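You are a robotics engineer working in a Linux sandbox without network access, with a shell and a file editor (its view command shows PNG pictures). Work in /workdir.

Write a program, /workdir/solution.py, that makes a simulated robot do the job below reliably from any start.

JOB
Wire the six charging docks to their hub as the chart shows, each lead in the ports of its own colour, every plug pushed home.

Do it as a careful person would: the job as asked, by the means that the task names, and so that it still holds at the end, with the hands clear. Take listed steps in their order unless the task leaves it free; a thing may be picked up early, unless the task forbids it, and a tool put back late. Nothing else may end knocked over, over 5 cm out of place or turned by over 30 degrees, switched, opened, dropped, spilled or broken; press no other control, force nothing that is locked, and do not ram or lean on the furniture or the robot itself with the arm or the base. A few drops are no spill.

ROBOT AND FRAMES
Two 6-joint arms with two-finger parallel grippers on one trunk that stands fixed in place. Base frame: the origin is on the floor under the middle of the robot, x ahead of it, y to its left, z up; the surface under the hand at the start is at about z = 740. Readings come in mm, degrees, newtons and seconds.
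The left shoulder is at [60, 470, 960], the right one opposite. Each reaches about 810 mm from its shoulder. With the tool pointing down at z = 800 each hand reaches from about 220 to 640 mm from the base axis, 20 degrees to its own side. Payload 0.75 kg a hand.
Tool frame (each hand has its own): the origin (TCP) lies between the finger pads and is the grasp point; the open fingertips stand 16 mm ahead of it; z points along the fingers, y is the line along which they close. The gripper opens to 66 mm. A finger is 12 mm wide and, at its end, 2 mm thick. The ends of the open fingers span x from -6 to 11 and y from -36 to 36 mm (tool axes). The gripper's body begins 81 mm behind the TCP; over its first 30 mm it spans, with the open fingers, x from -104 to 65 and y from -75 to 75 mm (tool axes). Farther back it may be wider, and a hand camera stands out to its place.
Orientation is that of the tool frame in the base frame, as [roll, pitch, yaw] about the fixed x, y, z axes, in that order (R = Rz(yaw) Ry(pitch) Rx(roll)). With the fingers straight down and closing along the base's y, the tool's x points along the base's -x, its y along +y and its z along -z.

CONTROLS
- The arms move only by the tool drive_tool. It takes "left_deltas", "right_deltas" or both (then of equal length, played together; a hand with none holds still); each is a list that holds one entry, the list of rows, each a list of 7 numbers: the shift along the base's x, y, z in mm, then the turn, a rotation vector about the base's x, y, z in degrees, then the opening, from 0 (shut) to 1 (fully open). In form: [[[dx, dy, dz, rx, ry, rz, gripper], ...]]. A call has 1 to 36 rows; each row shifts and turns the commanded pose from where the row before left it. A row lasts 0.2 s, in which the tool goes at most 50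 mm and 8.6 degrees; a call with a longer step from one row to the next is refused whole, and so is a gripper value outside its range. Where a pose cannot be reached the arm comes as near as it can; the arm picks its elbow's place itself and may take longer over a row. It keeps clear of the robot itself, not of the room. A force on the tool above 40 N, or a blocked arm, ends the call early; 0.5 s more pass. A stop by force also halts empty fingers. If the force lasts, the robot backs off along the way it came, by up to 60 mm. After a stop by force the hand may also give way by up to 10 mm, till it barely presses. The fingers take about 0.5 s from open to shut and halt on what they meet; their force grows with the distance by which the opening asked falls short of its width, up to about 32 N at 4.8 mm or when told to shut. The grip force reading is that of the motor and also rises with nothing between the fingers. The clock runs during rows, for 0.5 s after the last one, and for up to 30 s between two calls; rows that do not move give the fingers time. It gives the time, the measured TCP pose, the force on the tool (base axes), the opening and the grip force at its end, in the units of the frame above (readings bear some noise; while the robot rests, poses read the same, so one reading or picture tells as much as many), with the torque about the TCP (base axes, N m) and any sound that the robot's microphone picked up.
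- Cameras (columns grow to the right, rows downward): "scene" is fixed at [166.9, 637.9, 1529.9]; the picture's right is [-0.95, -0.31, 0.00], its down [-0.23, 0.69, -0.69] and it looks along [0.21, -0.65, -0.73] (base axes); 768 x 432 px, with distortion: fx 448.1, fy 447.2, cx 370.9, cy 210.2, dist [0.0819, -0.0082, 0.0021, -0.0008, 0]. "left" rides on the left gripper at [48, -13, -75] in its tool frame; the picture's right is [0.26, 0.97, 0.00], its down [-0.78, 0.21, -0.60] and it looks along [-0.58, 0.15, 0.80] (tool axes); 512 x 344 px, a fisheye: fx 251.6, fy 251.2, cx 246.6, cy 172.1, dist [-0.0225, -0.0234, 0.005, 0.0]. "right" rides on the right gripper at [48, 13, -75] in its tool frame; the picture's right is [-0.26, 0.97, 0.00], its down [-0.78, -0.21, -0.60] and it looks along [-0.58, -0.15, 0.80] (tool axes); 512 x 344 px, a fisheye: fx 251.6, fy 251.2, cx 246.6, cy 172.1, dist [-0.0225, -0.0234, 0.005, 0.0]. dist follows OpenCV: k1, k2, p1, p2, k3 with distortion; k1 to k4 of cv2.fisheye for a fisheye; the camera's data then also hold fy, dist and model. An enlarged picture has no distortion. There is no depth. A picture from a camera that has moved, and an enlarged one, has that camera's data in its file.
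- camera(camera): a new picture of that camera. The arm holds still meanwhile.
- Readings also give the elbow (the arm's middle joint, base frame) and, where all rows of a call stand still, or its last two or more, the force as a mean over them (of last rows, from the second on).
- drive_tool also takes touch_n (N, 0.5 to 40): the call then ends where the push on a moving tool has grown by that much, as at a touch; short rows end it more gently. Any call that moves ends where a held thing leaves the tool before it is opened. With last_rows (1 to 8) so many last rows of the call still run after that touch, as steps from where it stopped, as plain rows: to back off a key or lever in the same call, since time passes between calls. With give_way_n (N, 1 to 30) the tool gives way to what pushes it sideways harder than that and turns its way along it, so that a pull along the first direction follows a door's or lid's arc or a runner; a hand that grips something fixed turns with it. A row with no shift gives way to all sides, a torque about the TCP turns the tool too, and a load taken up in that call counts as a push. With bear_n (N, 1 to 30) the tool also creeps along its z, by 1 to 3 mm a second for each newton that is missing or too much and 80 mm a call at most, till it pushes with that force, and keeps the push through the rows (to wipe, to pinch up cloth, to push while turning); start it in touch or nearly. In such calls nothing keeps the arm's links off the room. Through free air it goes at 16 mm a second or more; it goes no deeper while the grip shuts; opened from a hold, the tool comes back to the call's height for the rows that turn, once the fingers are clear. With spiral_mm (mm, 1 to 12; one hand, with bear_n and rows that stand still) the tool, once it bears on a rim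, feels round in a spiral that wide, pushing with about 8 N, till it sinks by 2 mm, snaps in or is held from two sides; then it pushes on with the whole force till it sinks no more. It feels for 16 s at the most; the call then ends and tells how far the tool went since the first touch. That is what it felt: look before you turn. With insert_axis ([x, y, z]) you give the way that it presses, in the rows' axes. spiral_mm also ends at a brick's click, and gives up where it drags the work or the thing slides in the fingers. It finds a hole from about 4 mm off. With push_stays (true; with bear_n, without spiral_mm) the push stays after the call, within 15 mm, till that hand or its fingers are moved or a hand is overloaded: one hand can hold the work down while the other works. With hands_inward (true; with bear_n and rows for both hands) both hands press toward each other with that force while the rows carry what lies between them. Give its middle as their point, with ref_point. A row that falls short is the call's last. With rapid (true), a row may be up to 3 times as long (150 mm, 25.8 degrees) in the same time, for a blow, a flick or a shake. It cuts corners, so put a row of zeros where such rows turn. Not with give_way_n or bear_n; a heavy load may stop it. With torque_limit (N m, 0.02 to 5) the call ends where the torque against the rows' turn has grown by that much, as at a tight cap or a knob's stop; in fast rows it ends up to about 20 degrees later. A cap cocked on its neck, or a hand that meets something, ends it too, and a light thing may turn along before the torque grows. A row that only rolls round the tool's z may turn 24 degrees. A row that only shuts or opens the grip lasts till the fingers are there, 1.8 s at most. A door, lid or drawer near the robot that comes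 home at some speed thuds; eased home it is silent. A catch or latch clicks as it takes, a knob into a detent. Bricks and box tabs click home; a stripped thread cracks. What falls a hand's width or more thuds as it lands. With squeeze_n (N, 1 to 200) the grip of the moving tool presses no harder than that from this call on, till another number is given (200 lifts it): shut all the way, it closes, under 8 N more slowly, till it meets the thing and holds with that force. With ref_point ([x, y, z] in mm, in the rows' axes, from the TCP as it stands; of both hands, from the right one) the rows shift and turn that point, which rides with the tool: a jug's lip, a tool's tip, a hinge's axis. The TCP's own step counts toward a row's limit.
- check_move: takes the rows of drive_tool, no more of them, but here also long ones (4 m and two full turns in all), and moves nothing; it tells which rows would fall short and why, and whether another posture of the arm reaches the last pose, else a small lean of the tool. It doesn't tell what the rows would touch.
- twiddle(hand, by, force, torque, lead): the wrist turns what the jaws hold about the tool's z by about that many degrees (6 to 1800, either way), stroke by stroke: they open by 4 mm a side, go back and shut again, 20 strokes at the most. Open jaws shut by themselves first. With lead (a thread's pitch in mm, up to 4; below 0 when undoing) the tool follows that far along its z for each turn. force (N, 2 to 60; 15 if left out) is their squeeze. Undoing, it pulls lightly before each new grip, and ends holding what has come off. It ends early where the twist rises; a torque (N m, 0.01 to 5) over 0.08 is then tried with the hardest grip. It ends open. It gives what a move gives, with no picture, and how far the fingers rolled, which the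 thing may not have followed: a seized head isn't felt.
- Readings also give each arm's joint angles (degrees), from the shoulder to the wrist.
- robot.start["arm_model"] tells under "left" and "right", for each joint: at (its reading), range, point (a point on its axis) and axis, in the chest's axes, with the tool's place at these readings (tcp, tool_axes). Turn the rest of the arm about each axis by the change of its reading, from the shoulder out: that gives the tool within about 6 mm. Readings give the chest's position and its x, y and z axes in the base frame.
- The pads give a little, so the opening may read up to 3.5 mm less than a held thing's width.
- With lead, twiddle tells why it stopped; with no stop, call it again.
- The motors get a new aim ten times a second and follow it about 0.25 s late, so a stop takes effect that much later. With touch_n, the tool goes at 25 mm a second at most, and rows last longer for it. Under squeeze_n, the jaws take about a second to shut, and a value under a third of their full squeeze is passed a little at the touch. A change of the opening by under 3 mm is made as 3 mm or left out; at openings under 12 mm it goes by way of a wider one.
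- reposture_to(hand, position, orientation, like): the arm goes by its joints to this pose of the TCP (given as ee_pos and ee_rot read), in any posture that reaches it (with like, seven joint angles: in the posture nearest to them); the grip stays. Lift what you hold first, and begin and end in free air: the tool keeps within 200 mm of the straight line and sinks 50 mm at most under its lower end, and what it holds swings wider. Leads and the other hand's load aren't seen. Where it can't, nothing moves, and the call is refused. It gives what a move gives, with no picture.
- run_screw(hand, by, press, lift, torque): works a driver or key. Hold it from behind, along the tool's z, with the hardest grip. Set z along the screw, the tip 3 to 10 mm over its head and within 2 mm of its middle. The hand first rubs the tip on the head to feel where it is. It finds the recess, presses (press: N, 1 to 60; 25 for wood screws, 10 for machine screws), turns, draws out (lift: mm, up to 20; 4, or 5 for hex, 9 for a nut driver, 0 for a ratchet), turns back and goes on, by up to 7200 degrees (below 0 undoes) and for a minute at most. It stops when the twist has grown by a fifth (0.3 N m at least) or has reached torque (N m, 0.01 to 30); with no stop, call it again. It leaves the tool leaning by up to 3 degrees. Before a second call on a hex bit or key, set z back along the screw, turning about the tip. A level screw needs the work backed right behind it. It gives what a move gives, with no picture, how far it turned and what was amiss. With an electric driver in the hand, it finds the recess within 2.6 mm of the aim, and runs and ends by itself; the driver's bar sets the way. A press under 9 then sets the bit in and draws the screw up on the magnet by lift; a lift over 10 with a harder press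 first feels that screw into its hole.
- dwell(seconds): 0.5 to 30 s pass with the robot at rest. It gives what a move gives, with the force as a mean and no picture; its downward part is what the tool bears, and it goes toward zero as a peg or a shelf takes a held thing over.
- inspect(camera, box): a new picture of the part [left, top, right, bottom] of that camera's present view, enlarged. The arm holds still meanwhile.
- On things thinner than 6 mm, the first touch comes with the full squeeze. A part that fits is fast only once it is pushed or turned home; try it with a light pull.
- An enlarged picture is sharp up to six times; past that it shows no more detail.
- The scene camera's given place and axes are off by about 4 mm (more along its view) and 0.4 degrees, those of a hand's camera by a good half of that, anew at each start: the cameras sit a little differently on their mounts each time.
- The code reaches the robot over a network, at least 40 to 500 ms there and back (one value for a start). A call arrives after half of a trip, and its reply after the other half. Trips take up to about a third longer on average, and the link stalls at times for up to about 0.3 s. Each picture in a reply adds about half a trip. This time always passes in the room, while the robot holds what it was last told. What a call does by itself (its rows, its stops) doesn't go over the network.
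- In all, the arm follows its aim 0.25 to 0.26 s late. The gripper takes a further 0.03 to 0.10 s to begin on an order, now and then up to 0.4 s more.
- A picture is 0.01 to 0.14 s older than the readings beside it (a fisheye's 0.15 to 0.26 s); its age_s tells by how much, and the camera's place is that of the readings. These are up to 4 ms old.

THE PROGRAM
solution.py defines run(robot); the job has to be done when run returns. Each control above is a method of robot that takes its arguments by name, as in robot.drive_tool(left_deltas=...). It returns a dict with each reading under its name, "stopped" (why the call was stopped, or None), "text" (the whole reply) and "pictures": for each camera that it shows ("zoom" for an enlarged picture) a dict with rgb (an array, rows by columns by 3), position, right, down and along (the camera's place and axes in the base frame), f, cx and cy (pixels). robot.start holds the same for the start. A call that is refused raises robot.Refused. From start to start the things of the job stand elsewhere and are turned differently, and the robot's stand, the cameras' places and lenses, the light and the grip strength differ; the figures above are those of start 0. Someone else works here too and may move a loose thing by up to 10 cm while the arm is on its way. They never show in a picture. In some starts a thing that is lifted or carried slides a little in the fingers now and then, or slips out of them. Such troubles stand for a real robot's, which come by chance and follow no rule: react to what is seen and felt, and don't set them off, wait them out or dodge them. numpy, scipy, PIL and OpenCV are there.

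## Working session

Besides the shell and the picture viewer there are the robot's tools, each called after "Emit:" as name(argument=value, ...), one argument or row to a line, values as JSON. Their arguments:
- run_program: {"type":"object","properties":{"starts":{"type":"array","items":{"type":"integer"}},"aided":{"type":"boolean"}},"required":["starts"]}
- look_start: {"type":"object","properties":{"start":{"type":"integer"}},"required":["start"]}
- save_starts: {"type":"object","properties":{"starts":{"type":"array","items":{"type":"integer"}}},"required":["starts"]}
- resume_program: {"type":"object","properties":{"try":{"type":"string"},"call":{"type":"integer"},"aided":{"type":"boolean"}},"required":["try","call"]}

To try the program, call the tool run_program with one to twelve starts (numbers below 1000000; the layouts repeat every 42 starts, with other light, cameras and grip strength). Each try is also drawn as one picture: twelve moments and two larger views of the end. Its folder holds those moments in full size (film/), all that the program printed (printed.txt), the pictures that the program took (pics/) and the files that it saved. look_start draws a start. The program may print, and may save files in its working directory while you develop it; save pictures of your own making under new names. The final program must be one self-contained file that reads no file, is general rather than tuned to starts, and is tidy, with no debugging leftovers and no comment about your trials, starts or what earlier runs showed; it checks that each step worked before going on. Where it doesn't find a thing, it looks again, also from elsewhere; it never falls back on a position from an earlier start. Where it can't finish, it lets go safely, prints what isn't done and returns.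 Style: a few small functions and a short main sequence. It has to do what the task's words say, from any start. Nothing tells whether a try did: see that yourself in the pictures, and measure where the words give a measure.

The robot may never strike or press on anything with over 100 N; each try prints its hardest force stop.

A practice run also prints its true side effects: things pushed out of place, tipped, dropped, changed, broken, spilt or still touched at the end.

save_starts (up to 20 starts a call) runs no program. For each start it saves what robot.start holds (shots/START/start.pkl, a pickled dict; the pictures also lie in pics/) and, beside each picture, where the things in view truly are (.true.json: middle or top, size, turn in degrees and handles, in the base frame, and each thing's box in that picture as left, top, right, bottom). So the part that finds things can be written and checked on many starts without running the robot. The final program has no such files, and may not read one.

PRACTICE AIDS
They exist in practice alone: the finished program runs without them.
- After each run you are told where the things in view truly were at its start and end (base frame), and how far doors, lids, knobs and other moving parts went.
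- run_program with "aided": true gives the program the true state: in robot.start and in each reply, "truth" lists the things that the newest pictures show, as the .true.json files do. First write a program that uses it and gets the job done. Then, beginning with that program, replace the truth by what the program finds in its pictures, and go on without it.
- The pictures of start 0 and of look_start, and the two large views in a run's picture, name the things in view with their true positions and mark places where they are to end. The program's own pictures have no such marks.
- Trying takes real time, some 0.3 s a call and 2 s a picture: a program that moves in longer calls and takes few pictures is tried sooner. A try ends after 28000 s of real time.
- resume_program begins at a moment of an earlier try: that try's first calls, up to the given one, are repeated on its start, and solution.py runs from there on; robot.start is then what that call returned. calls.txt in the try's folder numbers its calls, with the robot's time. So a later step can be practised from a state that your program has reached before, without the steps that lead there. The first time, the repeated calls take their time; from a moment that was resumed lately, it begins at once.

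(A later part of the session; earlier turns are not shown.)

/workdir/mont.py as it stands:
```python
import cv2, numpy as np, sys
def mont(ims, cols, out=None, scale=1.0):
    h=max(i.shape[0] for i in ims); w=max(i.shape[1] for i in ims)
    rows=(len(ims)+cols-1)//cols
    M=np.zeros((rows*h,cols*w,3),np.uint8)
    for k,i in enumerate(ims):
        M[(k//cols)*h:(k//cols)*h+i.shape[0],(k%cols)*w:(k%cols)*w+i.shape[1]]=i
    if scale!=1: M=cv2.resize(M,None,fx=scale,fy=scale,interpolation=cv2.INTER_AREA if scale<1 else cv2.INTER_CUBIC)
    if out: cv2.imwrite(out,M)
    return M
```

```bash
cd /workdir && cp -r parts parts_024; grep -nE "GRIP|DRAW|SETBACK|RAKE|PRESS|STOPPED|lay down|lying green|RESULT \('green|PASS| shut |REFUSED" runs/024_start6/log.txt | cut -c1-190 | sed -n 1,110p
```

```text
38:[20] lying green flat [0.49 0.32 0.96 0.68 0.87 0.32] [ 429.   -189.56  741.15] [ -1.48  -4.68 108.29]
57:[35] GRIP ('orange', 'flat') right [25.  0.  0. -1.  0.] 0 92.2
61:[36] shut 106.9 [1.19 0.22 4.22] F [-3.9 -2.3  5.2] w 15.7  
82:[46] GRIP ('orange', 'round') right [25.  0.  0. -1.  0.] -15 152.1
86:[47] shut 165.5 [-0.03  0.04  3.29] F [-2.6 -0.1  9.6] w 11.8  
103:[54] lying green flat [0.68 0.35 0.96 0.45 0.71 0.36] [ 427.44 -197.67  742.47] [ -1.75   2.91 112.47]
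105:[54] DRAW ('green', 'flat') right 10 116 [20  0  0  0  0] [ 450.06 -254.02  746.  ] [ 372.63 -249.63  746.  ] [ 326.91 -292.98  746.  ]
108:[55] shut 218.2 [1.65 0.92 3.39] F [-0.9 -0.8  1.2] w 2.0  
112:[59] lying green round [0.94 0.51 0.64 0.31 0.92 0.63] [ 470.11 -247.96  746.25] [-6.85 -0.27 -3.02]
114:[61] lying green round [0.97 0.39 0.57 0.26 0.83 0.39] [ 532.42 -513.42  743.16] [  2.45  -1.74 -75.68]
116:[63] lying green flat [0.88 0.5  0.54 0.3  0.96 0.59] [ 468.67 -247.7   746.48] [91.19 -0.19 -2.7 ]
118:[63] GRIP ('green', 'flat') right [20.  0.  0. -1.  0.] None 247.0
122:[64] shut 260.6 [0.95 0.6  2.41] F [-3.5 -2.4  1.2] w 10.9  
123:[65] lay down [-155.  120.  -24.] [ 0.    0.   70.33] True 42
127:[67] lying green flat [0.49 0.33 0.73 0.69 0.55 0.33 0.8  0.57 0.77 0.55] [344.27  43.24 748.9 ] [40.    0.17 64.58]
129:[67] GRIP ('green', 'flat') right [25.  19.2  0.  -9.   0. ] 0 279.3
134:[68] shut 296.8 [1.16 1.99 4.09] F [-3.2 -3.8  0.4] w 10.9  
137:[70] lay down [-105.   90.  -24.] [ 0.    0.   70.33] True -42
139:[70] SETBACK it doesn't sit well in the fingers
142:[72] lying green flat [0.66 0.27 0.51 0.29 0.8  0.51 0.48 0.17 0.49 0.2 ] [412.56   1.54 749.6 ] [88.89  0.28 30.06]
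144:[72] GRIP ('green', 'flat') left [20.  0.  0. -1.  0.] None 321.6
148:[73] shut 332.7 [ 0.8  -0.66 -0.88] F [-1.3  0.4  2.4] w 10.9  
149:[74] lay down [-105.   30.  -24.] [ 0.    0.   70.33] True -42
151:[74] REFUSED [66.62 54.5  50.63 29.19  7.28 67.67] [ 70.75  58.5   53.3  130.5  -67.68 -11.56]
154:[76] lying green flat [0.54 0.3  0.96 0.64 0.56 0.32] [386.05 -36.2  747.15] [-16.52   0.04  39.56]
156:[76] GRIP ('green', 'flat') right [ 25.   -13.22   0.    -1.     0.  ] 0 364.5
160:[77] shut 375.7 [1.13 1.23 2.82] F [-3.1 -5.4  1.3] w 10.9  
163:[79] lay down [-105.   90.  -24.] [ 0.    0.   70.33] True -42
165:[79] SETBACK it doesn't sit well in the fingers
168:[81] lying green round [0.86 0.4  0.49 0.41 0.76 0.38] [401.05   6.92 745.36] [-9.56 -0.82 58.94]
171:[83] lying green flat [0.65 0.29 0.42 0.23 0.96 0.65] [399.13   9.11 747.78] [81.88  0.26 59.87]
173:[83] GRIP ('green', 'flat') right [20.  0.  0. -1.  0.] None 408.3
177:[84] shut 419.7 [1.13 0.81 2.17] F [-1.6 -1.7  0.7] w 10.9  
178:[85] lay down [-155.  -90.  -24.] [ 0.    0.   70.33] True 42
181:[87] lying green round [0.96 0.51 0.49 0.24 0.93 0.61] [ 339.71 -163.38  746.56] [-0.89 -0.45 81.41]
183:[89] lying green round [0.97 0.54 0.43 0.32 0.89 0.51] [ 464.46 -304.87  743.93] [   4.06   -0.79 -111.26]
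185:[91] lying green flat [0.72 0.28 0.68 0.31 0.96 0.37] [ 339.58 -162.77  747.15] [88.47 -0.63 81.65]
187:[91] GRIP ('green', 'flat') right [20.  0.  0. -1.  0.] None 445.2
191:[92] shut 457.1 [1.9  2.   2.44] F [-2.1 -1.7  2.3] w 10.9  
192:[93] lay down [-105.  -30.  -24.] [ 0.    0.   70.33] True -42
195:[95] lying green round [0.95 0.38 0.59 0.28 0.92 0.36] [ 396.16 -107.71  745.01] [-1.15 -0.09 42.81]
197:[97] lying green flat [0.84 0.37 0.69 0.3  0.97 0.63] [ 395.24 -108.38  747.65] [90.76  0.79 43.13]
199:[97] GRIP ('green', 'flat') right [20.  0.  0. -1.  0.] None 480.6
203:[98] shut 492.4 [1.22 0.25 2.19] F [-0.1  0.3  0.6] w 10.9  
204:[99] lay down [-155. -180.  -24.] [ 0.    0.   70.33] True 42
207:[101] lying green round [0.95 0.53 0.45 0.34 0.92 0.57] [ 336.33 -256.41  746.45] [ 2.11  1.45 83.8 ]
209:[103] lying green round [0.95 0.4  0.48 0.21 0.79 0.39] [ 467.95 -312.86  743.43] [  2.33  -0.91 -77.26]
211:[105] lying green flat [0.56 0.3  0.5  0.21 0.64 0.39 0.26 0.11 0.38 0.1 ] [ 335.53 -256.11  747.7 ] [88.5   0.91 83.94]
213:[107] lying green round [0.91 0.41 0.49 0.34 0.81 0.45] [ 467.98 -312.95  743.25] [ -0.51  -1.59 -77.28]
216:[110] lying green flat [0.94 0.5  0.47 0.3  0.99 0.39] [ 336.48 -256.62  744.7 ] [88.27 -0.8  84.1 ]
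218:[110] GRIP ('green', 'flat') right [20.  0.  0. -1.  0.] None 527.0
222:[111] shut 540.4 [ 0.03 -0.38  2.53] F [-1.3  0.3  0.5] w 10.9  
223:[112] lay down [-105.    0.  -24.] [ 0.    0.   70.33] True -42
226:[114] lying green round [0.94 0.51 0.52 0.27 0.92 0.6 ] [402.1  -79.5  745.19] [ 2.97  0.02 37.02]
228:[116] lying green flat [0.95 0.54 0.48 0.29 0.96 0.63] [402.4  -80.09 746.13] [89.89  0.8  36.97]
230:[116] GRIP ('green', 'flat') right [20.  0.  0. -1.  0.] None 564.3
234:[117] shut 575.7 [1.3  2.29 3.28] F [-1.6 -2.3  0.1] w 10.9  
235:[118] lay down [-155.  -90.  -24.] [ 0.    0.   70.33] True 42
238:[120] lying green round [0.98 0.36 0.62 0.27 0.93 0.36] [ 341.68 -163.83  746.91] [-6.11 -0.52 80.84]
240:[122] lying green round [0.97 0.54 0.63 0.25 0.87 0.31] [ 491.27 -308.63  743.81] [   2.02   -0.93 -101.04]
242:[124] lying green flat [0.72 0.29 0.62 0.3  0.96 0.6 ] [ 341.4  -163.35  747.04] [88.61 -0.7  81.26]
244:[124] GRIP ('green', 'flat') right [10.  0.  0. -5.  0.] None 601.4
248:[125] shut 612.9 [1.19 0.17 1.41] F [-0.4 -0.3  1.1] w 10.9  
249:[126] lay down [-105.  -30.  -24.] [ 0.    0.   70.33] True -42
252:[128] lying green round [0.94 0.39 0.66 0.29 0.92 0.6 ] [ 400.02 -107.28  745.4 ] [ 1.39  0.51 39.02]
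254:[130] lying green flat [0.94 0.39 0.64 0.29 0.97 0.57] [ 399.1  -108.03  748.15] [91.47  0.14 39.2 ]
256:[130] GRIP ('green', 'flat') right [10.  0.  0. -5.  0.] None 636.3
260:[131] shut 649.6 [ 1.7  -0.68  1.74] F [-0.7 -1.9  1.1] w 10.9  
261:[132] lay down [-155. -180.  -24.] [ 0.    0.   70.33] True 42
264:[134] lying green round [0.94 0.4  0.41 0.36 0.45 0.92] [ 342.04 -260.95  744.96] [-2.5   0.58 87.19]
266:[136] lying green round [0.96 0.58 0.52 0.2  0.84 0.5 ] [ 493.12 -310.53  744.84] [  1.37   1.38 -94.09]
268:[138] lying green flat [0.63 0.4  0.3  0.23 0.73 0.44 0.21 0.11 0.42 0.12] [ 340.96 -260.    747.61] [86.04 -0.48 88.11]
270:[138] GRIP ('green', 'flat') right [10.  0.  0. -5.  0.] None 675.6
274:[139] shut 687.2 [1.94 1.7  2.15] F [-3.5 -2.   0.2] w 10.9  
275:[140] lay down [-105.   30.  -24.] [ 0.    0.   70.33] True -42
278:[142] lying green flat [0.92 0.55 0.5  0.31 0.93 0.63] [412.92 -64.8  745.18] [89.92 -0.12 20.72]
280:[142] GRIP ('green', 'flat') right [20.  0.  0. -1.  0.] None 707.5
284:[143] shut 719.2 [1.08 1.48 2.06] F [4.  2.9 1.8] w 10.9  
285:[144] lay down [-155.  -60.  -24.] [ 0.    0.   85.33] True 42
287:[144] RESULT ('green', 'flat') False
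292:[146] GRIP ('blue', 'flat') left [25.  0.  0. -1.  0.] 0 740.5
296:[147] shut 754.2 [-1.18 -1.95  2.59] F [-0.5  0.3  2.3] w 16.2  
313:[153] GRIP ('blue', 'round') left [25.  0.  0. -1.  0.] 0 790.4
317:[154] shut 801.9 [-0.77  0.28  1.71] F [-4.7 -0.3 11.6] w 11.8  
342:[164] RAKE ('red', 'flat') right -4 [492.15 -36.6  747.55]
354:[170] RAKE ('red', 'flat') right -4 [491.06 -37.26 747.28]
366:[176] RAKE ('red', 'flat') right -4 [490.38 -36.63 747.4 ]
378:[182] RAKE ('red', 'flat') right -4 [489.13 -35.03 747.55]
390:[188] RAKE ('red', 'flat') right -4 [490.26 -33.   747.5 ]
402:[194] RAKE ('red', 'flat') right -4 [490.01 -33.07 747.71]
414:[200] RAKE ('red', 'flat') right -4 [488.95 -34.48 747.69]
426:[206] RAKE ('red', 'flat') right -4 [488.87 -34.43 748.09]
438:[212] RAKE ('red', 'flat') right -4 [489.06 -33.84 747.48]
450:[218] RAKE ('red', 'flat') right 0 [487.16 -34.95 747.65]
462:[224] GRIP ('red', 'flat') right [ 20.    0.  180.   -1.    3.5] None 1186.3
466:[225] shut 1197.7 [-0.34 -0.57  1.79] F [-3.3 -3.2  0.3] w 10.9  
467:[226] lay down [-105.  -60.  -24.] [  0.     0.   -84.67] True -42
469:[226] REFUSED [50.32 44.5  71.54 -7.06 44.87 18.73] [  57.38   29.86  110.93 -103.17   17.07   51.45]
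471:[226] REFUSED [  57.58   29.48  111.48 -102.74   17.2    51.14] [ 46.39  50.79  36.12  10.21 102.51  47.74]
480:[232] GRIP ('red', 'flat') right [ 10.   0. 180.  -9.   0.] None 1235.6
484:[233] shut 1246.8 [1.1  0.52 1.83] F [-2.  -1.1  1.3] w 10.9  
485:[234] lay down [-130. -150.  -24.] [  0.     0.   -69.67] True 42
498:[242] DRAW ('red', 'flat') right 6 180 [10  0  0  0  0] [ 370.2 -102.8  746. ] [396.68 -87.49 746.  ] [421.27 -47.43 746.  ]
501:[243] shut 1297.9 [ 0.72 -0.71  2.23] F [-3.8 -4.   7. ] w 2.0  
506:[246] DRAW ('red', 'flat') left 8 282 [20  0  0  0  0] [411.9  -31.08 746.  ] [395.99  32.51 746.  ] [390.86  87.27 746.  ]
510:[247] shut 1333.0 [ 1.8  -1.43  3.92] F [-2.7  4.8  4.7] w 0.0  
511:[247] SETBACK the fingers missed it or caught something else
517:[249] GRIP ('yellow', 'flat') right [25.  0.  0. -1.  0.] 0 1346.0
521:[250] shut 1358.1 [0.43 0.09 3.6 ] F [-1.8 -1.6  2.8] w 15.7  
539:[256] GRIP ('yellow', 'round') left [25.  0.  0. -1.  0.] 0 1398.1
```

```bash
cd /workdir && grep -nE "GRIP|DRAW|SETBACK|RAKE|PRESS|STOPPED|lay down|lying (green|red) flat|RESULT .*False|PASS| shut " runs/024_start6/log.txt | cut -c1-150 | awk -F: '$1>539' | grep -vE "shut .* w (10.9|11.0|10.8) " | sed -e 's/\[[0-9. -]*\] \[\([ 0-9.-]*\)\] \[\([ 0-9.-]*\)\]$/<\1> <\2>/' | grep -v "GRIP ('green', 'flat')" | head -150
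```

```text
543:[257] shut 1410.1 [1.59 0.11 1.39] F [-1.8  3.5  2.1] w 11.8  
561:[263] GRIP ('purple', 'flat') right [25.  0.  0. -1.  0.] 0 1446.2
565:[264] shut 1459.8 [ 1.28 -0.82  4.48] F [-0.7  0.4 -0.1] w 15.7  
581:[270] GRIP ('purple', 'round') right [25.  0.  0. -1.  0.] 0 1493.4
585:[271] shut 1505.2 [ 0.21 -0.08  3.44] F [-6.6 -1.4  7.9] w 11.8  
599:[275] PASS
605:[281] lying green flat < 354.45 -119.4   746.64> <88.84 -0.57 76.8 >
612:[283] lay down [-105.  -30.  -24.] [ 0.    0.   70.33] True -42
615:[285] lying green flat < 396.97 -106.    749.49> <89.31 -2.95 34.54>
617:[285] DRAW ('green', 'flat') right 8 77 [20  0  0  0  0] < 372.28 -189.63  746.  > < 356.71 -242.38  746.  >
620:[286] shut 1590.8 [1.72 3.24 3.93] F [-0.5 -0.6  1. ] w 1.1  
628:[294] lying green flat < 364.74 -187.57  745.32> <89.65  3.35 75.21>
635:[296] lay down [-155.   30.  -24.] [ 0.    0.   70.33] True 42
638:[298] lying green flat <356.07 -51.95 747.06> <89.4   0.48 48.08>
645:[300] lay down [-130.   30.  -24.] [ 0.    0.   70.33] True -42
648:[302] lying green flat <391.4  -52.69 745.57> <90.09  0.18 36.88>
654:[303] SETBACK the fingers came down on something
656:[305] lying green flat <390.93 -52.93 744.31> <90.47  0.43 36.89>
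658:[305] DRAW ('green', 'flat') right 6 55 [20  0  0  0  0] < 346.93 -129.78  746.  > < 323.58 -170.57  746.  >
661:[306] shut 1705.9 [2.08 0.93 3.78] F [-0.6 -0.1  2.2] w 0.8  
664:[309] lying green flat < 357.46 -138.23  746.43> <90.15  0.47 33.85>
671:[311] lay down [-155.   30.  -24.] [ 0.    0.   70.33] True 42
674:[313] lying green flat <353.74 -50.49 746.31> <89.63  0.8  50.88>
681:[315] lay down [-130.   30.  -24.] [ 0.    0.   70.33] True -42
684:[317] lying green flat <392.39 -58.47 746.24> <90.    1.23 32.7 >
691:[319] lay down [-130.   30.  -24.] [ 0.    0.   85.33] True 42
699:[325] lying green flat <442.5  -16.36 748.96> < 88.8    0.9  -12.33>
704:[330] lying green flat <435.59 -11.2  742.64> < -1.61   1.04 149.28>
706:[330] DRAW ('green', 'flat') left 10 150 [20  7  0  0  0] <395.71  80.51 746.  > <370.58 138.28 746.  >
710:[331] SETBACK the fingers came down on something
713:[333] lying green flat <442.86 -14.52 742.92> < -3.37   0.62 140.29>
719:[334] SETBACK it doesn't lie as it was seen
722:[336] lying green flat <446.01 -38.15 746.61> <  6.48  -0.55 116.26>
726:[340] lying green flat <445.   -35.3  743.02> < -1.64   0.58 115.35>
728:[340] RAKE ('green', 'flat') right -4 [445.   -35.3  743.02]
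732:[342] lying green flat <427.27 -26.6  748.83> <109.64   1.11 108.17>
739:[343] shut 1918.8 [ 0.92 -2.3   2.1 ] F [-1.2  1.7  1.9] w 16.0  
740:[344] lay down [-155.  -60.  -24.] [ 0.    0.   90.33] True 0
744:[346] lying green flat < 354.29 -115.95  744.38> <-3.56  0.02 78.79>
750:[347] shut 1949.1 [2.83 3.05 5.32] F [-1.8 -1.8  3.8] w 16.0  
760:[350] RESULT ('green', 'flat') False
781:[367] lying red flat <317.04 -80.84 745.36> <  90.13    0.37 -175.1 >
783:[367] GRIP ('red', 'flat') right [20.   0.   0.  -1.   3.5] None 2030.3
788:[369] lay down [-180. -180.  -24.] [  0.     0.   -69.67] True -42
792:[371] lying red flat < 310.1  -173.82  748.28> < -0.03   0.4  -19.35>
794:[371] GRIP ('red', 'flat') right [25.  0.  0. -1.  0.] 0 2071.9
801:[374] lay down [-105.  -30.  -24.] [  0.     0.   -84.67] True 42
804:[374] SETBACK it doesn't sit well in the fingers
806:[376] lying red flat <382.06 -10.47 747.03> < 90.96   7.72 -66.77>
808:[376] GRIP ('red', 'flat') left [20.   0.   0.  -1.   3.5] None 2024.7
814:[378] lay down [-155.  -60.  -24.] [  0.     0.   -69.67] True -42
818:[380] lying red flat <342.29 -78.71 748.44> < 88.78   0.12 -67.56>
820:[380] GRIP ('red', 'flat') left [20.  0.  0. -1.  0.] None 2146.7
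826:[382] lay down [-105.   30.  -24.] [  0.     0.   -84.67] True 42
829:[384] lying red flat <393.83  40.89 749.15> < 92.98  -0.6  -81.84>
831:[384] GRIP ('red', 'flat') left [20.   0.   0.  -9.   3.5] None 2186.5
836:[386] lay down [-130.  -30.  -24.] [  0.     0.   -69.67] True -42
841:[389] lying red flat <323.43  -5.09 746.38> <  -1.59   -0.3  -148.54>
843:[389] GRIP ('red', 'flat') left [25.   0.   0.  -5.   3.5] 0 2213.8
851:[392] lay down [-130.  -60.  -24.] [  0.     0.   -84.67] True 42
853:[392] SETBACK it doesn't sit well in the fingers
856:[394] lying red flat <368.38 -42.79 747.3 > < 91.36   2.25 -56.53>
858:[394] GRIP ('red', 'flat') left [20.  0.  0. -1.  0.] None 2255.4
864:[396] lay down [-155.   30.  -24.] [  0.     0.   -69.67] True -42
867:[398] lying red flat <343.59  29.6  749.72> < 88.03  -1.82 -73.71>
869:[398] GRIP ('red', 'flat') left [20.   0.   0.  -1.   3.5] None 2293.5
874:[400] lay down [-130.   60.  -24.] [  0.     0.   -84.67] True 42
884:[407] lying red flat <372.61  66.41 748.46> < 90.73   0.41 -74.86>
886:[407] GRIP ('red', 'flat') left [20.  0.  0. -1.  0.] None 2342.1
891:[409] lay down [-155.  -30.  -24.] [  0.     0.   -69.67] True -42
895:[411] lying red flat <339.16 -26.83 747.09> < 82.37   0.87 -95.86>
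897:[411] GRIP ('red', 'flat') left [20.  0.  0. -1.  0.] None 2372.2
903:[413] lay down [-130.   60.  -24.] [  0.     0.   -69.67] True 42
914:[420] lying red flat <360.53  72.56 747.37> < 90.14   0.33 -44.57>
916:[420] GRIP ('red', 'flat') left [10.  0.  0. -9.  0.] None 2428.3
921:[422] lay down [-155.  -30.  -24.] [  0.     0.   -69.67] True -42
925:[424] lying red flat <343.05 -28.24 747.87> < 76.96   0.29 -84.46>
927:[424] GRIP ('red', 'flat') right [20.   0.   0.  -9.   3.5] None 2461.9
931:[425] SETBACK the fingers came down on something
933:[427] lying red flat <343.3  -28.08 748.1 > < 76.72   0.27 -84.42>
935:[427] DRAW ('red', 'flat') left 4 249 [20  0  0  0  0] <395.81  62.51 746.  > <415.37  96.25 746.  >
939:[428] shut 2499.5 [ 1.79 -5.74  4.27] F [-0.6  0.8  1. ] w 3.1  
942:[431] lying red flat <425.33  67.48 747.73> < 84.73  -3.04 -66.  >
944:[431] GRIP ('red', 'flat') left [20.   0.   0.   3.   3.5] None 2516.7
948:[432] shut 2528.2 [ 0.28 -0.34  2.46] F [0.2 0.  1.1] w 9.0  
949:[433] lay down [-130.  -30.  -24.] [0.   0.   0.33] True 0
951:[433] RESULT ('red', 'flat') False
964:[436] PRESS ('yellow', 'flat') 16.5
1001:[442] PASS
1008:[445] lying red flat <371.82 -29.69 747.39> < 88.85   1.38 -46.72>
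1010:[445] GRIP ('red', 'flat') left [20.  0.  0. -1.  0.] None 2612.0
1016:[447] lay down [-130.   60.  -24.] [  0.     0.   -84.67] True 42
1026:[454] lying red flat <369.13  70.65 747.83> < 90.26   0.35 -58.59>
1028:[454] RAKE ('red', 'flat') left 20 [369.13  70.65 747.83]
1032:[456] lying red flat <309.66  68.92 747.44> < 90.38  -0.01 -72.29>
1034:[456] GRIP ('red', 'flat') left [20.   0.   0.  -1.   3.5] None 2689.7
1039:[458] lay down [-155.   60.  -24.] [  0.     0.   -69.67] True -42
1042:[460] lying red flat <344.31  53.9  747.43> < 90.59   0.6  -69.86>
1044:[460] GRIP ('red', 'flat') left [10.  0.  0. -9.  0.] None 2720.6
1049:[462] lay down [-130.  -90.  -24.] [  0.     0.   -84.67] True 42
1060:[471] lying red flat <363.85 -82.65 746.69> < 90.22   0.15 -68.8 >
1062:[471] GRIP ('red', 'flat') left [20.   0.   0.  -1.   3.5] None 2750.2
1068:[473] lay down [-155.  -60.  -24.] [  0.     0.   -69.67] True -42
1076:[479] lying red flat <339.02 -59.96 745.71> < 90.89  -0.02 -92.02>
1078:[479] GRIP ('red', 'flat') left [20.   0.   0.  -1.   3.5] None 2798.2
1084:[481] lay down [-130.  -30.  -24.] [  0.     0.   -84.67] True 42
1088:[483] lying red flat <364.55 -18.93 747.98> < 91.46   3.62 -65.02>
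1090:[483] GRIP ('red', 'flat') left [20.  0.  0. -1.  0.] None 2839.6
1096:[485] lay down [-155.  -60.  -24.] [  0.     0.   -69.67] True -42
1104:[491] lying red flat <340.52 -55.06 746.94> < 91.21   0.57 -87.08>
1106:[491] GRIP ('red', 'flat') right [20.  0.  0. -9.  0.] None 2884.2
1111:[493] lay down [-130.  -30.  -24.] [  0.     0.   -84.67] True 42
1115:[495] lying red flat <368.33 -28.58 745.95> < 90.69   2.74 -57.94>
1117:[495] DRAW ('red', 'flat') left 6 246 [20  0  0  0  0] <370.81  62.36 746.  > <372.09 109.34 746.  >
1121:[496] shut 2937.9 [ 3.86 -2.09  3.68] F [-1.4  3.3  6.5] w 1.1  
1124:[499] lying red flat <371.53  66.7  751.15> < 90.55  -0.31 -86.57>
1126:[499] DRAW ('red', 'flat') left 8 424 [20  0  0  0  0] <345.29 152.21 746.  > <329.15 204.79 746.  >
1129:[500] shut 2967.1 [ 1.57 -1.43  4.51] F [-3.3  3.4  2.4] w 2.2  
1134:[505] lying red flat <317.51 146.76 749.21> < 85.24   4.83 -83.45>
1136:[505] GRIP ('red', 'flat') left [20.  0.  0. -5.  0.] None 2986.9
1141:[507] lay down [-180.  -30.  -24.] [  0.     0.   -69.67] True -42
1145:[509] lying red flat <317.29 -22.42 749.39> < 77.89  10.22 -65.23>
1147:[509] GRIP ('red', 'flat') left [20.   0.   0.  -1.   3.5] None 3015.7
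1153:[511] lay down [-130.  -30.  -24.] [  0.     0.   -84.67] True 42
1157:[513] lying red flat <381.74 -19.98 746.8 > < 90.52   8.38 -51.49>
1159:[513] GRIP ('red', 'flat') right [20.   0.   0.  -9.   3.5] None 3053.5
1164:[515] lay down [-205. -150.  -24.] [  0.     0.   -84.67] True -42
1167:[517] lying red flat < 296.42 -137.3   748.8 > < 91.56   3.54 -59.66>
1169:[517] GRIP ('red', 'flat') left [20.  0.  0. -1.  0.] None 3050.1
1175:[519] lay down [-130. -120.  -24.] [  0.     0.   -84.67] True 42
1177:[519] RESULT ('red', 'flat') False
1182:[521] DRAW ('green', 'round') left 18 142 [20  0  0  0  0] <394.78 -76.62 746.  > <363.26  13.   746.  >
1186:[522] shut 3132.2 [ 1.28 -1.77  1.26] F [ 2.  -3.3  0.2] w 0.8  
1192:[525] GRIP ('green', 'round') right [ 20. -12.   0.  -1.   0.] 0 3148.9
1196:[526] shut 3160.9 [1.71 1.84 3.9 ] F [-4.4 -6.6  2.1] w 11.8  
1214:[532] GRIP ('red', 'round') left [25.   0.   0.  -5.   3.5] 0 3202.0
1270:[545] PASS
1275:[548] lying red flat <387.02  48.82 748.16> < 90.23   7.36 -66.94>
1277:[548] DRAW ('red', 'flat') left 6 263 [20  0  0  0  0] <320.64  92.07 746.  > <281.26 117.73 746.  >
1280:[549] shut 3311.5 [ 1.28 -0.64  1.69] F [-1.9  2.7  0.6] w 0.3  
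1283:[552] lying red flat <305.83  78.33 748.23> < 88.42   2.18 -65.67>
1285:[552] GRIP ('red', 'flat') left [10.  0.  0. -5.  0.] None 3327.4
1290:[554] lay down [-155.   60.  -24.] [  0.     0.   -69.67] True -42
1293:[556] lying red flat <310.98  73.81 746.71> < 90.15   0.38 170.72>
1295:[556] DRAW ('red', 'flat') left 8 288 [20  0  0  0  0] <296.16   1.93 746.  > <285.06 -51.94 746.  >
1298:[557] shut 3372.0 [ 1.45 -1.45  1.96] F [-1.3  0.1  4.2] w 2.8  
1301:[560] lying red flat <262.06 -30.49 745.47> <  90.66    1.88 -164.48>
1303:[560] GRIP ('red', 'flat') left [20.   0.   0.  -1.   3.5] None 3389.5
1308:[562] lay down [-105.  -60.  -24.] [  0.     0.   -69.67] True 42
1312:[564] lying red flat <393.71 -55.43 749.04> <  77.59   -0.32 -102.24>
```

```bash
cd /workdir && grep -nE "GRIP|DRAW|SETBACK|RAKE|PRESS|STOPPED|lay down|lying green|RESULT .*False|PASS| shut " runs/024_start8/log.txt | cut -c1-170 | head -120
```

```text
42:[21] lying green flat [0.65 0.35 0.96 0.62 0.64 0.26] [ 438.51 -272.47  741.43] [-2.18 -5.27 87.19]
61:[36] GRIP ('orange', 'flat') right [ 25. -12.   0.  -1.   0.] 0 103.3
65:[37] shut 119.3 [2.61 1.16 1.21] F [-3.9 -1.3  4.4] w 16.3  
90:[51] GRIP ('orange', 'round') right [25.  0.  0. -1.  0.] 15 175.2
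94:[52] shut 188.6 [ 3.   -0.44  0.01] F [-2.8  0.8  6.3] w 11.9  
112:[58] GRIP ('red', 'flat') right [25.  0.  0. -1.  0.] 0 233.1
116:[59] shut 248.8 [ 0.27 -0.26 -0.02] F [-4.5 -2.1  5. ] w 15.8  
135:[66] GRIP ('red', 'round') left [25. -6.  0. -1.  0.] -15 292.2
139:[67] shut 307.9 [ 2.74 -2.71  1.94] F [-1.8  1.5  5.2] w 12.1  
155:[73] lying green flat [0.57 0.39 0.97 0.39 0.53 0.41] [ 438.68 -272.33  743.81] [-1.83 -2.25 86.59]
157:[73] DRAW ('green', 'flat') right 6 47 [20  0  0  0  0] [ 442.12 -318.77  746.  ] [ 369.8  -308.03  746.  ] [ 328.07 -329.65  746.  ]
160:[74] shut 364.4 [ 2.27  0.19 -0.06] F [-1.7 -0.3  1. ] w 2.2  
163:[77] lying green round [0.93 0.38 0.44 0.23 0.92 0.3 ] [ 359.49 -295.86  747.65] [22.62 -1.51 40.29]
165:[79] lying green round [0.98 0.38 0.29 0.36 0.87 0.55] [ 418.9  -611.68  743.89] [  3.23  -1.47 -93.45]
167:[81] lying green flat [0.55 0.3  0.81 0.28 0.98 0.65] [ 360.92 -295.72  747.68] [99.56 -0.17 40.69]
169:[81] GRIP ('green', 'flat') right [10.  0.  0. -1.  0.] None 389.9
173:[82] shut 402.6 [ 1.7   0.79 -2.36] F [-0.5  0.   1.3] w 10.8  
174:[83] lay down [-155.  -60.  -24.] [ 0.   0.  69.4] True 42
177:[85] lying green flat [0.69 0.33 0.8  0.39 0.92 0.31] [ 342.71 -285.22  747.43] [99.99 -1.56 61.21]
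179:[85] GRIP ('green', 'flat') right [20.  0.  0. -1.  0.] None 424.4
183:[86] shut 437.6 [ 1.64  1.43 -1.24] F [ 0.4 -0.2  0.3] w 11.0  
184:[87] lay down [-105.    0.  -24.] [ 0.   0.  69.4] True -42
187:[89] lying green flat [0.9  0.39 0.63 0.32 0.93 0.37] [ 408.83 -237.98  747.55] [88.66  0.47 55.15]
189:[89] GRIP ('green', 'flat') right [20.  0.  0. -1.  0.] None 462.2
193:[90] shut 475.4 [ 1.98  1.17 -0.84] F [-0.7 -0.1  0.1] w 11.0  
194:[91] lay down [-155.    0.  -24.] [ 0.   0.  84.4] True 42
197:[93] lying green flat [0.87 0.49 0.65 0.25 0.92 0.61] [ 344.56 -241.8   747.47] [88.61 -1.77 76.96]
199:[93] GRIP ('green', 'flat') right [20.  0.  0. -1.  0.] None 497.4
203:[94] shut 510.7 [ 2.35  0.73 -1.02] F [-3.4 -0.6  1.7] w 11.0  
204:[95] lay down [-105.    0.  -24.] [ 0.   0.  69.4] True -42
207:[97] lying green round [0.94 0.36 0.66 0.33 0.93 0.58] [ 417.88 -237.4   746.12] [15.37 -1.17 49.81]
209:[99] lying green round [0.98 0.4  0.53 0.24 0.45 0.35] [ 411.73 -575.25  746.43] [  7.69  -1.84 -87.06]
212:[102] lying green flat [0.9  0.54 0.54 0.21 0.96 0.64] [ 417.61 -236.97  747.96] [89.04  0.52 49.38]
214:[102] GRIP ('green', 'flat') right [10.  0.  0. -5.  0.] None 546.9
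218:[103] shut 559.9 [ 1.    0.87 -1.79] F [-0.1 -0.6  3.9] w 10.8  
219:[104] lay down [-155.  -30.  -24.] [ 0.   0.  69.4] True 42
222:[106] lying green flat [0.91 0.51 0.45 0.32 0.92 0.42] [ 342.98 -249.62  744.52] [89.24  0.45 73.29]
224:[106] GRIP ('green', 'flat') right [10.  0.  0. -5.  0.] None 581.5
228:[107] shut 594.5 [ 1.01  1.18 -1.77] F [-1.  -1.2  2.1] w 10.8  
229:[108] lay down [-105.    0.  -24.] [ 0.   0.  69.4] True -42
232:[110] lying green round [0.94 0.39 0.62 0.33 0.92 0.35] [ 408.82 -232.49  745.44] [ 4.16 -2.18 55.22]
234:[112] lying green round [1.   0.35 0.53 0.14 0.66 0.38] [ 411.83 -574.14  746.15] [  8.24  -0.64 -87.24]
237:[115] lying green flat [0.4  0.88 0.6  0.32 0.96 0.39] [ 409.12 -232.53  743.68] [88.73  0.25 54.82]
239:[115] DRAW ('green', 'flat') right 8 50 [20  0  0  0  0] [ 391.55 -280.94  746.  ] [ 369.8  -308.03  746.  ] [ 344.4  -356.81  746.  ]
242:[116] shut 643.8 [ 0.16 -0.09 -0.46] F [-8.7 -6.  15.7] w 0.4  
245:[119] lying green flat [0.89 0.52 0.41 0.21 0.92 0.63] [ 362.95 -309.56  743.89] [89.35 -1.48 47.57]
247:[119] GRIP ('green', 'flat') right [10.  0.  0. -1.  0.] None 661.1
251:[120] shut 674.7 [ 2.59  1.81 -1.56] F [-1.6 -1.1  2.7] w 10.8  
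252:[121] lay down [-155.  -30.  -24.] [ 0.   0.  69.4] True 42
255:[123] lying green flat [0.37 0.92 0.6  0.33 0.92 0.32] [ 340.94 -250.58  745.91] [88.63 -3.08 66.68]
257:[123] DRAW ('green', 'flat') right 8 42 [20  0  0  0  0] [ 332.57 -301.69  746.  ] [ 369.49 -338.03  746.  ] [ 386.56 -390.31  746.  ]
260:[124] shut 711.3 [-0.47  0.12 -0.4 ] F [-5.2 -6.5 13.7] w 0.4  
263:[127] lying green round [0.94 0.37 0.65 0.3  0.92 0.34] [ 386.77 -338.89  745.9 ] [ 5.7  -0.95 68.65]
265:[129] lying green round [0.98 0.52 0.57 0.32 0.71 0.31] [ 415.75 -593.22  743.03] [   3.34   -0.71 -135.94]
268:[132] lying green flat [0.93 0.5  0.64 0.27 0.96 0.65] [ 386.15 -339.16  743.74] [89.75 -0.47 69.02]
270:[132] GRIP ('green', 'flat') right [20.  0.  0. -9.  0.] None 740.0
274:[133] shut 753.8 [ 1.24  1.84 -1.07] F [-2.4 -1.6  8. ] w 10.8  
275:[134] lay down [-105.    0.  -24.] [ 0.   0.  69.4] True -42
278:[136] lying green flat [0.89 0.37 0.6  0.33 0.94 0.33] [ 402.94 -220.38  747.74] [89.04  0.46 50.36]
280:[136] GRIP ('green', 'flat') right [20.  0.  0. -1.  0.] None 778.8
284:[137] shut 792.1 [ 1.84  2.23 -0.54] F [-1.3 -1.1  2.9] w 10.8  
285:[138] lay down [-155.    0.  -24.] [ 0.   0.  84.4] True 42
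288:[140] lying green flat [0.36 0.9  0.54 0.35 0.42 0.92] [ 339.79 -224.28  745.41] [88.77 -0.32 65.8 ]
290:[140] GRIP ('green', 'flat') right [20.  0.  0. -1.  0.] None 814.3
294:[141] shut 827.3 [ 2.12  1.   -1.14] F [-4.9 -2.3  7.2] w 11.0  
295:[142] lay down [-105.    0.  -24.] [ 0.   0.  69.4] True -42
298:[144] lying green flat [0.9  0.52 0.55 0.25 0.92 0.6 ] [ 401.01 -224.81  747.84] [89.21  0.62 47.02]
300:[144] DRAW ('green', 'flat') right 8 57 [20  0  0  0  0] [ 378.1  -271.05  746.  ] [ 345.12 -277.77  746.  ] [ 305.19 -315.6   746.  ]
303:[145] shut 866.1 [-0.38 -0.55 -0.46] F [-8.7 -5.9 10. ] w 0.9  
305:[146] RESULT ('green', 'flat') False
309:[148] GRIP ('blue', 'flat') right [25.  0.  0. -1.  0.] 0 883.5
313:[149] shut 896.8 [0.2  0.58 0.25] F [-3.  -5.4  4.9] w 15.8  
331:[155] GRIP ('blue', 'round') left [25.  0.  0. -1.  0.] 0 936.1
335:[156] shut 949.8 [ 0.06 -0.8   1.76] F [-2.7  1.8  2.9] w 11.9  
353:[162] DRAW ('purple', 'flat') right 12 48 [10  0  0  0  0] [ 301.34 -369.76  746.  ] [ 294.06 -379.24  746.  ] [ 290.01 -450.12  746.  ]
355:[163] STOPPED right stopped in row 7 (right hand): the force on the tool passed its limit at 43 N (the readings are from after the stop); the commanded pose is now th
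356:[163] SETBACK the right arm stopped short
360:[165] DRAW ('purple', 'flat') right 14 56 [10  0  0  0  0] [ 296.34 -375.83  746.  ] [ 294.06 -379.24  746.  ] [ 289.69 -458.12  746.  ]
362:[166] STOPPED right stopped in row 8 (right hand): the force on the tool passed its limit at 44 N (the readings are from after the stop); the commanded pose is now th
363:[166] SETBACK the right arm stopped short
367:[168] GRIP ('purple', 'flat') right [20.   0.   0.   3.   3.5] 0 1031.5
371:[169] shut 1045.1 [-0.15  0.86 -0.79] F [ 1.6  0.3 -0.2] w 15.8  
388:[175] GRIP ('purple', 'round') right [25.  0.  0. -1.  0.] -15 1083.4
392:[176] shut 1099.0 [0.86 0.28 0.37] F [-2.2  1.9  4.6] w 11.9  
409:[182] GRIP ('yellow', 'flat') right [25.  0.  0. -1.  0.] 0 1135.6
413:[183] shut 1148.9 [-0.12 -0.57 -0.15] F [-3.9 -6.7  5.6] w 15.8  
431:[189] GRIP ('yellow', 'round') left [25.  0.  0. -1.  0.] 0 1188.7
435:[190] shut 1202.2 [-0.24 -1.06  1.87] F [ 1.3 -3.   7.2] w 11.9  
449:[194] PASS
453:[197] lying green flat [0.73 0.28 0.38 0.42 0.83 0.59 0.38 0.09 0.35 0.14] [ 487.01 -321.27  748.43] [ 90.62   1.03 -48.26]
455:[197] DRAW ('green', 'flat') right 6 234 [20  0  0  0  0] [ 449.64 -300.88  746.  ] [397.  -98.3 746. ] [379.4  -54.72 746.  ]
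458:[198] shut 1266.8 [-1.99  0.19 -0.34] F [-0.1 -0.1  0.8] w 0.0  
459:[198] SETBACK the fingers missed it or caught something else
461:[200] lying green round [0.83 0.51 0.45 0.34 0.7  0.26 0.4  0.11 0.36 0.13] [ 488.17 -323.49  745.4 ] [  0.54  -0.5  -49.46]
463:[202] lying green round [0.98 0.53 0.52 0.26 0.88 0.53] [ 426.24 -562.96  744.66] [  5.42   0.02 -82.33]
465:[204] lying green flat [0.75 0.53 0.55 0.23 0.85 0.63] [ 487.37 -322.89  746.94] [ 92.17   1.21 -51.15]
467:[204] DRAW ('green', 'flat') right 8 249 [20  0  0  0  0] [ 443.69 -304.31  746.  ] [ 396.06 -188.29  746.  ] [ 365.18 -142.78  746.  ]
470:[205] shut 1307.0 [-1.25  1.03 -0.22] F [-0.8  1.   0.9] w 0.9  
473:[208] lying green flat [0.43 0.25 0.81 0.36 0.17 0.37 0.46 0.24 0.51 0.23] [ 376.47 -166.87  746.48] [  5.11   1.81 -74.45]
475:[208] GRIP ('green', 'flat') right [25.   0.   0.  -1.   3.5] 0 1325.4
478:[209] SETBACK it doesn't lie as it was seen
480:[211] lying green flat [0.33 0.31 0.77 0.39 0.39 0.45 0.49 0.16 0.44 0.13] [ 376.67 -166.55  748.06] [  3.21   0.65 -78.61]
482:[211] GRIP ('green', 'flat') right [30.   0.   0.  -9.   3.5] 0 1337.8
485:[212] SETBACK it doesn't lie as it was seen
487:[214] lying green flat [0.4  0.29 0.56 0.76 0.38 0.45 0.5  0.25 0.53 0.24] [ 377.3  -167.18  744.92] [ -1.07   0.23 -79.89]
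489:[214] GRIP ('green', 'flat') right [20.  0.  0. -9.  0.] 0 1350.0
492:[215] SETBACK it doesn't lie as it was seen
494:[217] lying green flat [0.38 0.28 0.76 0.3  0.39 0.45 0.54 0.2  0.53 0.21] [ 377.29 -167.51  745.17] [ -1.27   0.65 -80.04]
496:[217] RAKE ('green', 'flat') right 20 [ 377.29 -167.51  745.17]
500:[219] lying green flat [0.53 0.36 0.98 0.2  0.68 0.4 ] [ 309.6  -175.28  744.73] [ -11.76    0.01 -113.21]
502:[219] GRIP ('green', 'flat') right [25.   -9.41  0.   -9.    3.5 ] 0 1383.4
506:[220] shut 1396.9 [1.41 1.68 2.44] F [2.4 1.2 0.6] w 16.3  
509:[222] lay down [-105.   30.  -24.] [ 0.   0.  -0.6] True 0
511:[222] SETBACK the port is out of reach as the plug sits in the fingers
513:[224] lying green flat [0.51 0.3  0.94 0.39 0.85 0.3 ] [ 380.98 -196.01  745.01] [  0.36   0.71 -34.73]
515:[224] GRIP ('green', 'flat') right [25.  0.  0. -1.  0.] 0 1421.0
519:[225] shut 1434.0 [ 2.26  1.81 -0.31] F [-0.2  0.8  2.3] w 15.8  
535:[232] lying green round [0.4  0.97] [ 413.27 -419.05  745.59] [   4.77   -0.11 -102.34]
537:[232] GRIP ('green', 'round') right [25.   0.   0.  -1.   3.5] -15 1473.5
541:[233] shut 1487.3 [ 0.58  0.18 -0.63] F [0.2 0.7 2.2] w 11.9  
```

```bash
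cd /workdir; cat vv.py; python3 vv.py "{'024_start6':[53,55,56,58],'024_start8':[72,74,75,76]}" 4 0.95
```

```text
import sys
from solution import load
from mont import *
ims=[]
for run,ks in eval(sys.argv[1]).items():
    L=load(run)
    for k in ks:
        im=cv2.imread(L[k]['file']); cv2.putText(im,f"{run[9:]}:{k} {L[k]['tag']}",(3,20),0,.8,(255,255,255),2); ims.append(im)
mont(ims,int(sys.argv[2]),'v/a.png',float(sys.argv[3]) if len(sys.argv)>3 else 1)
```

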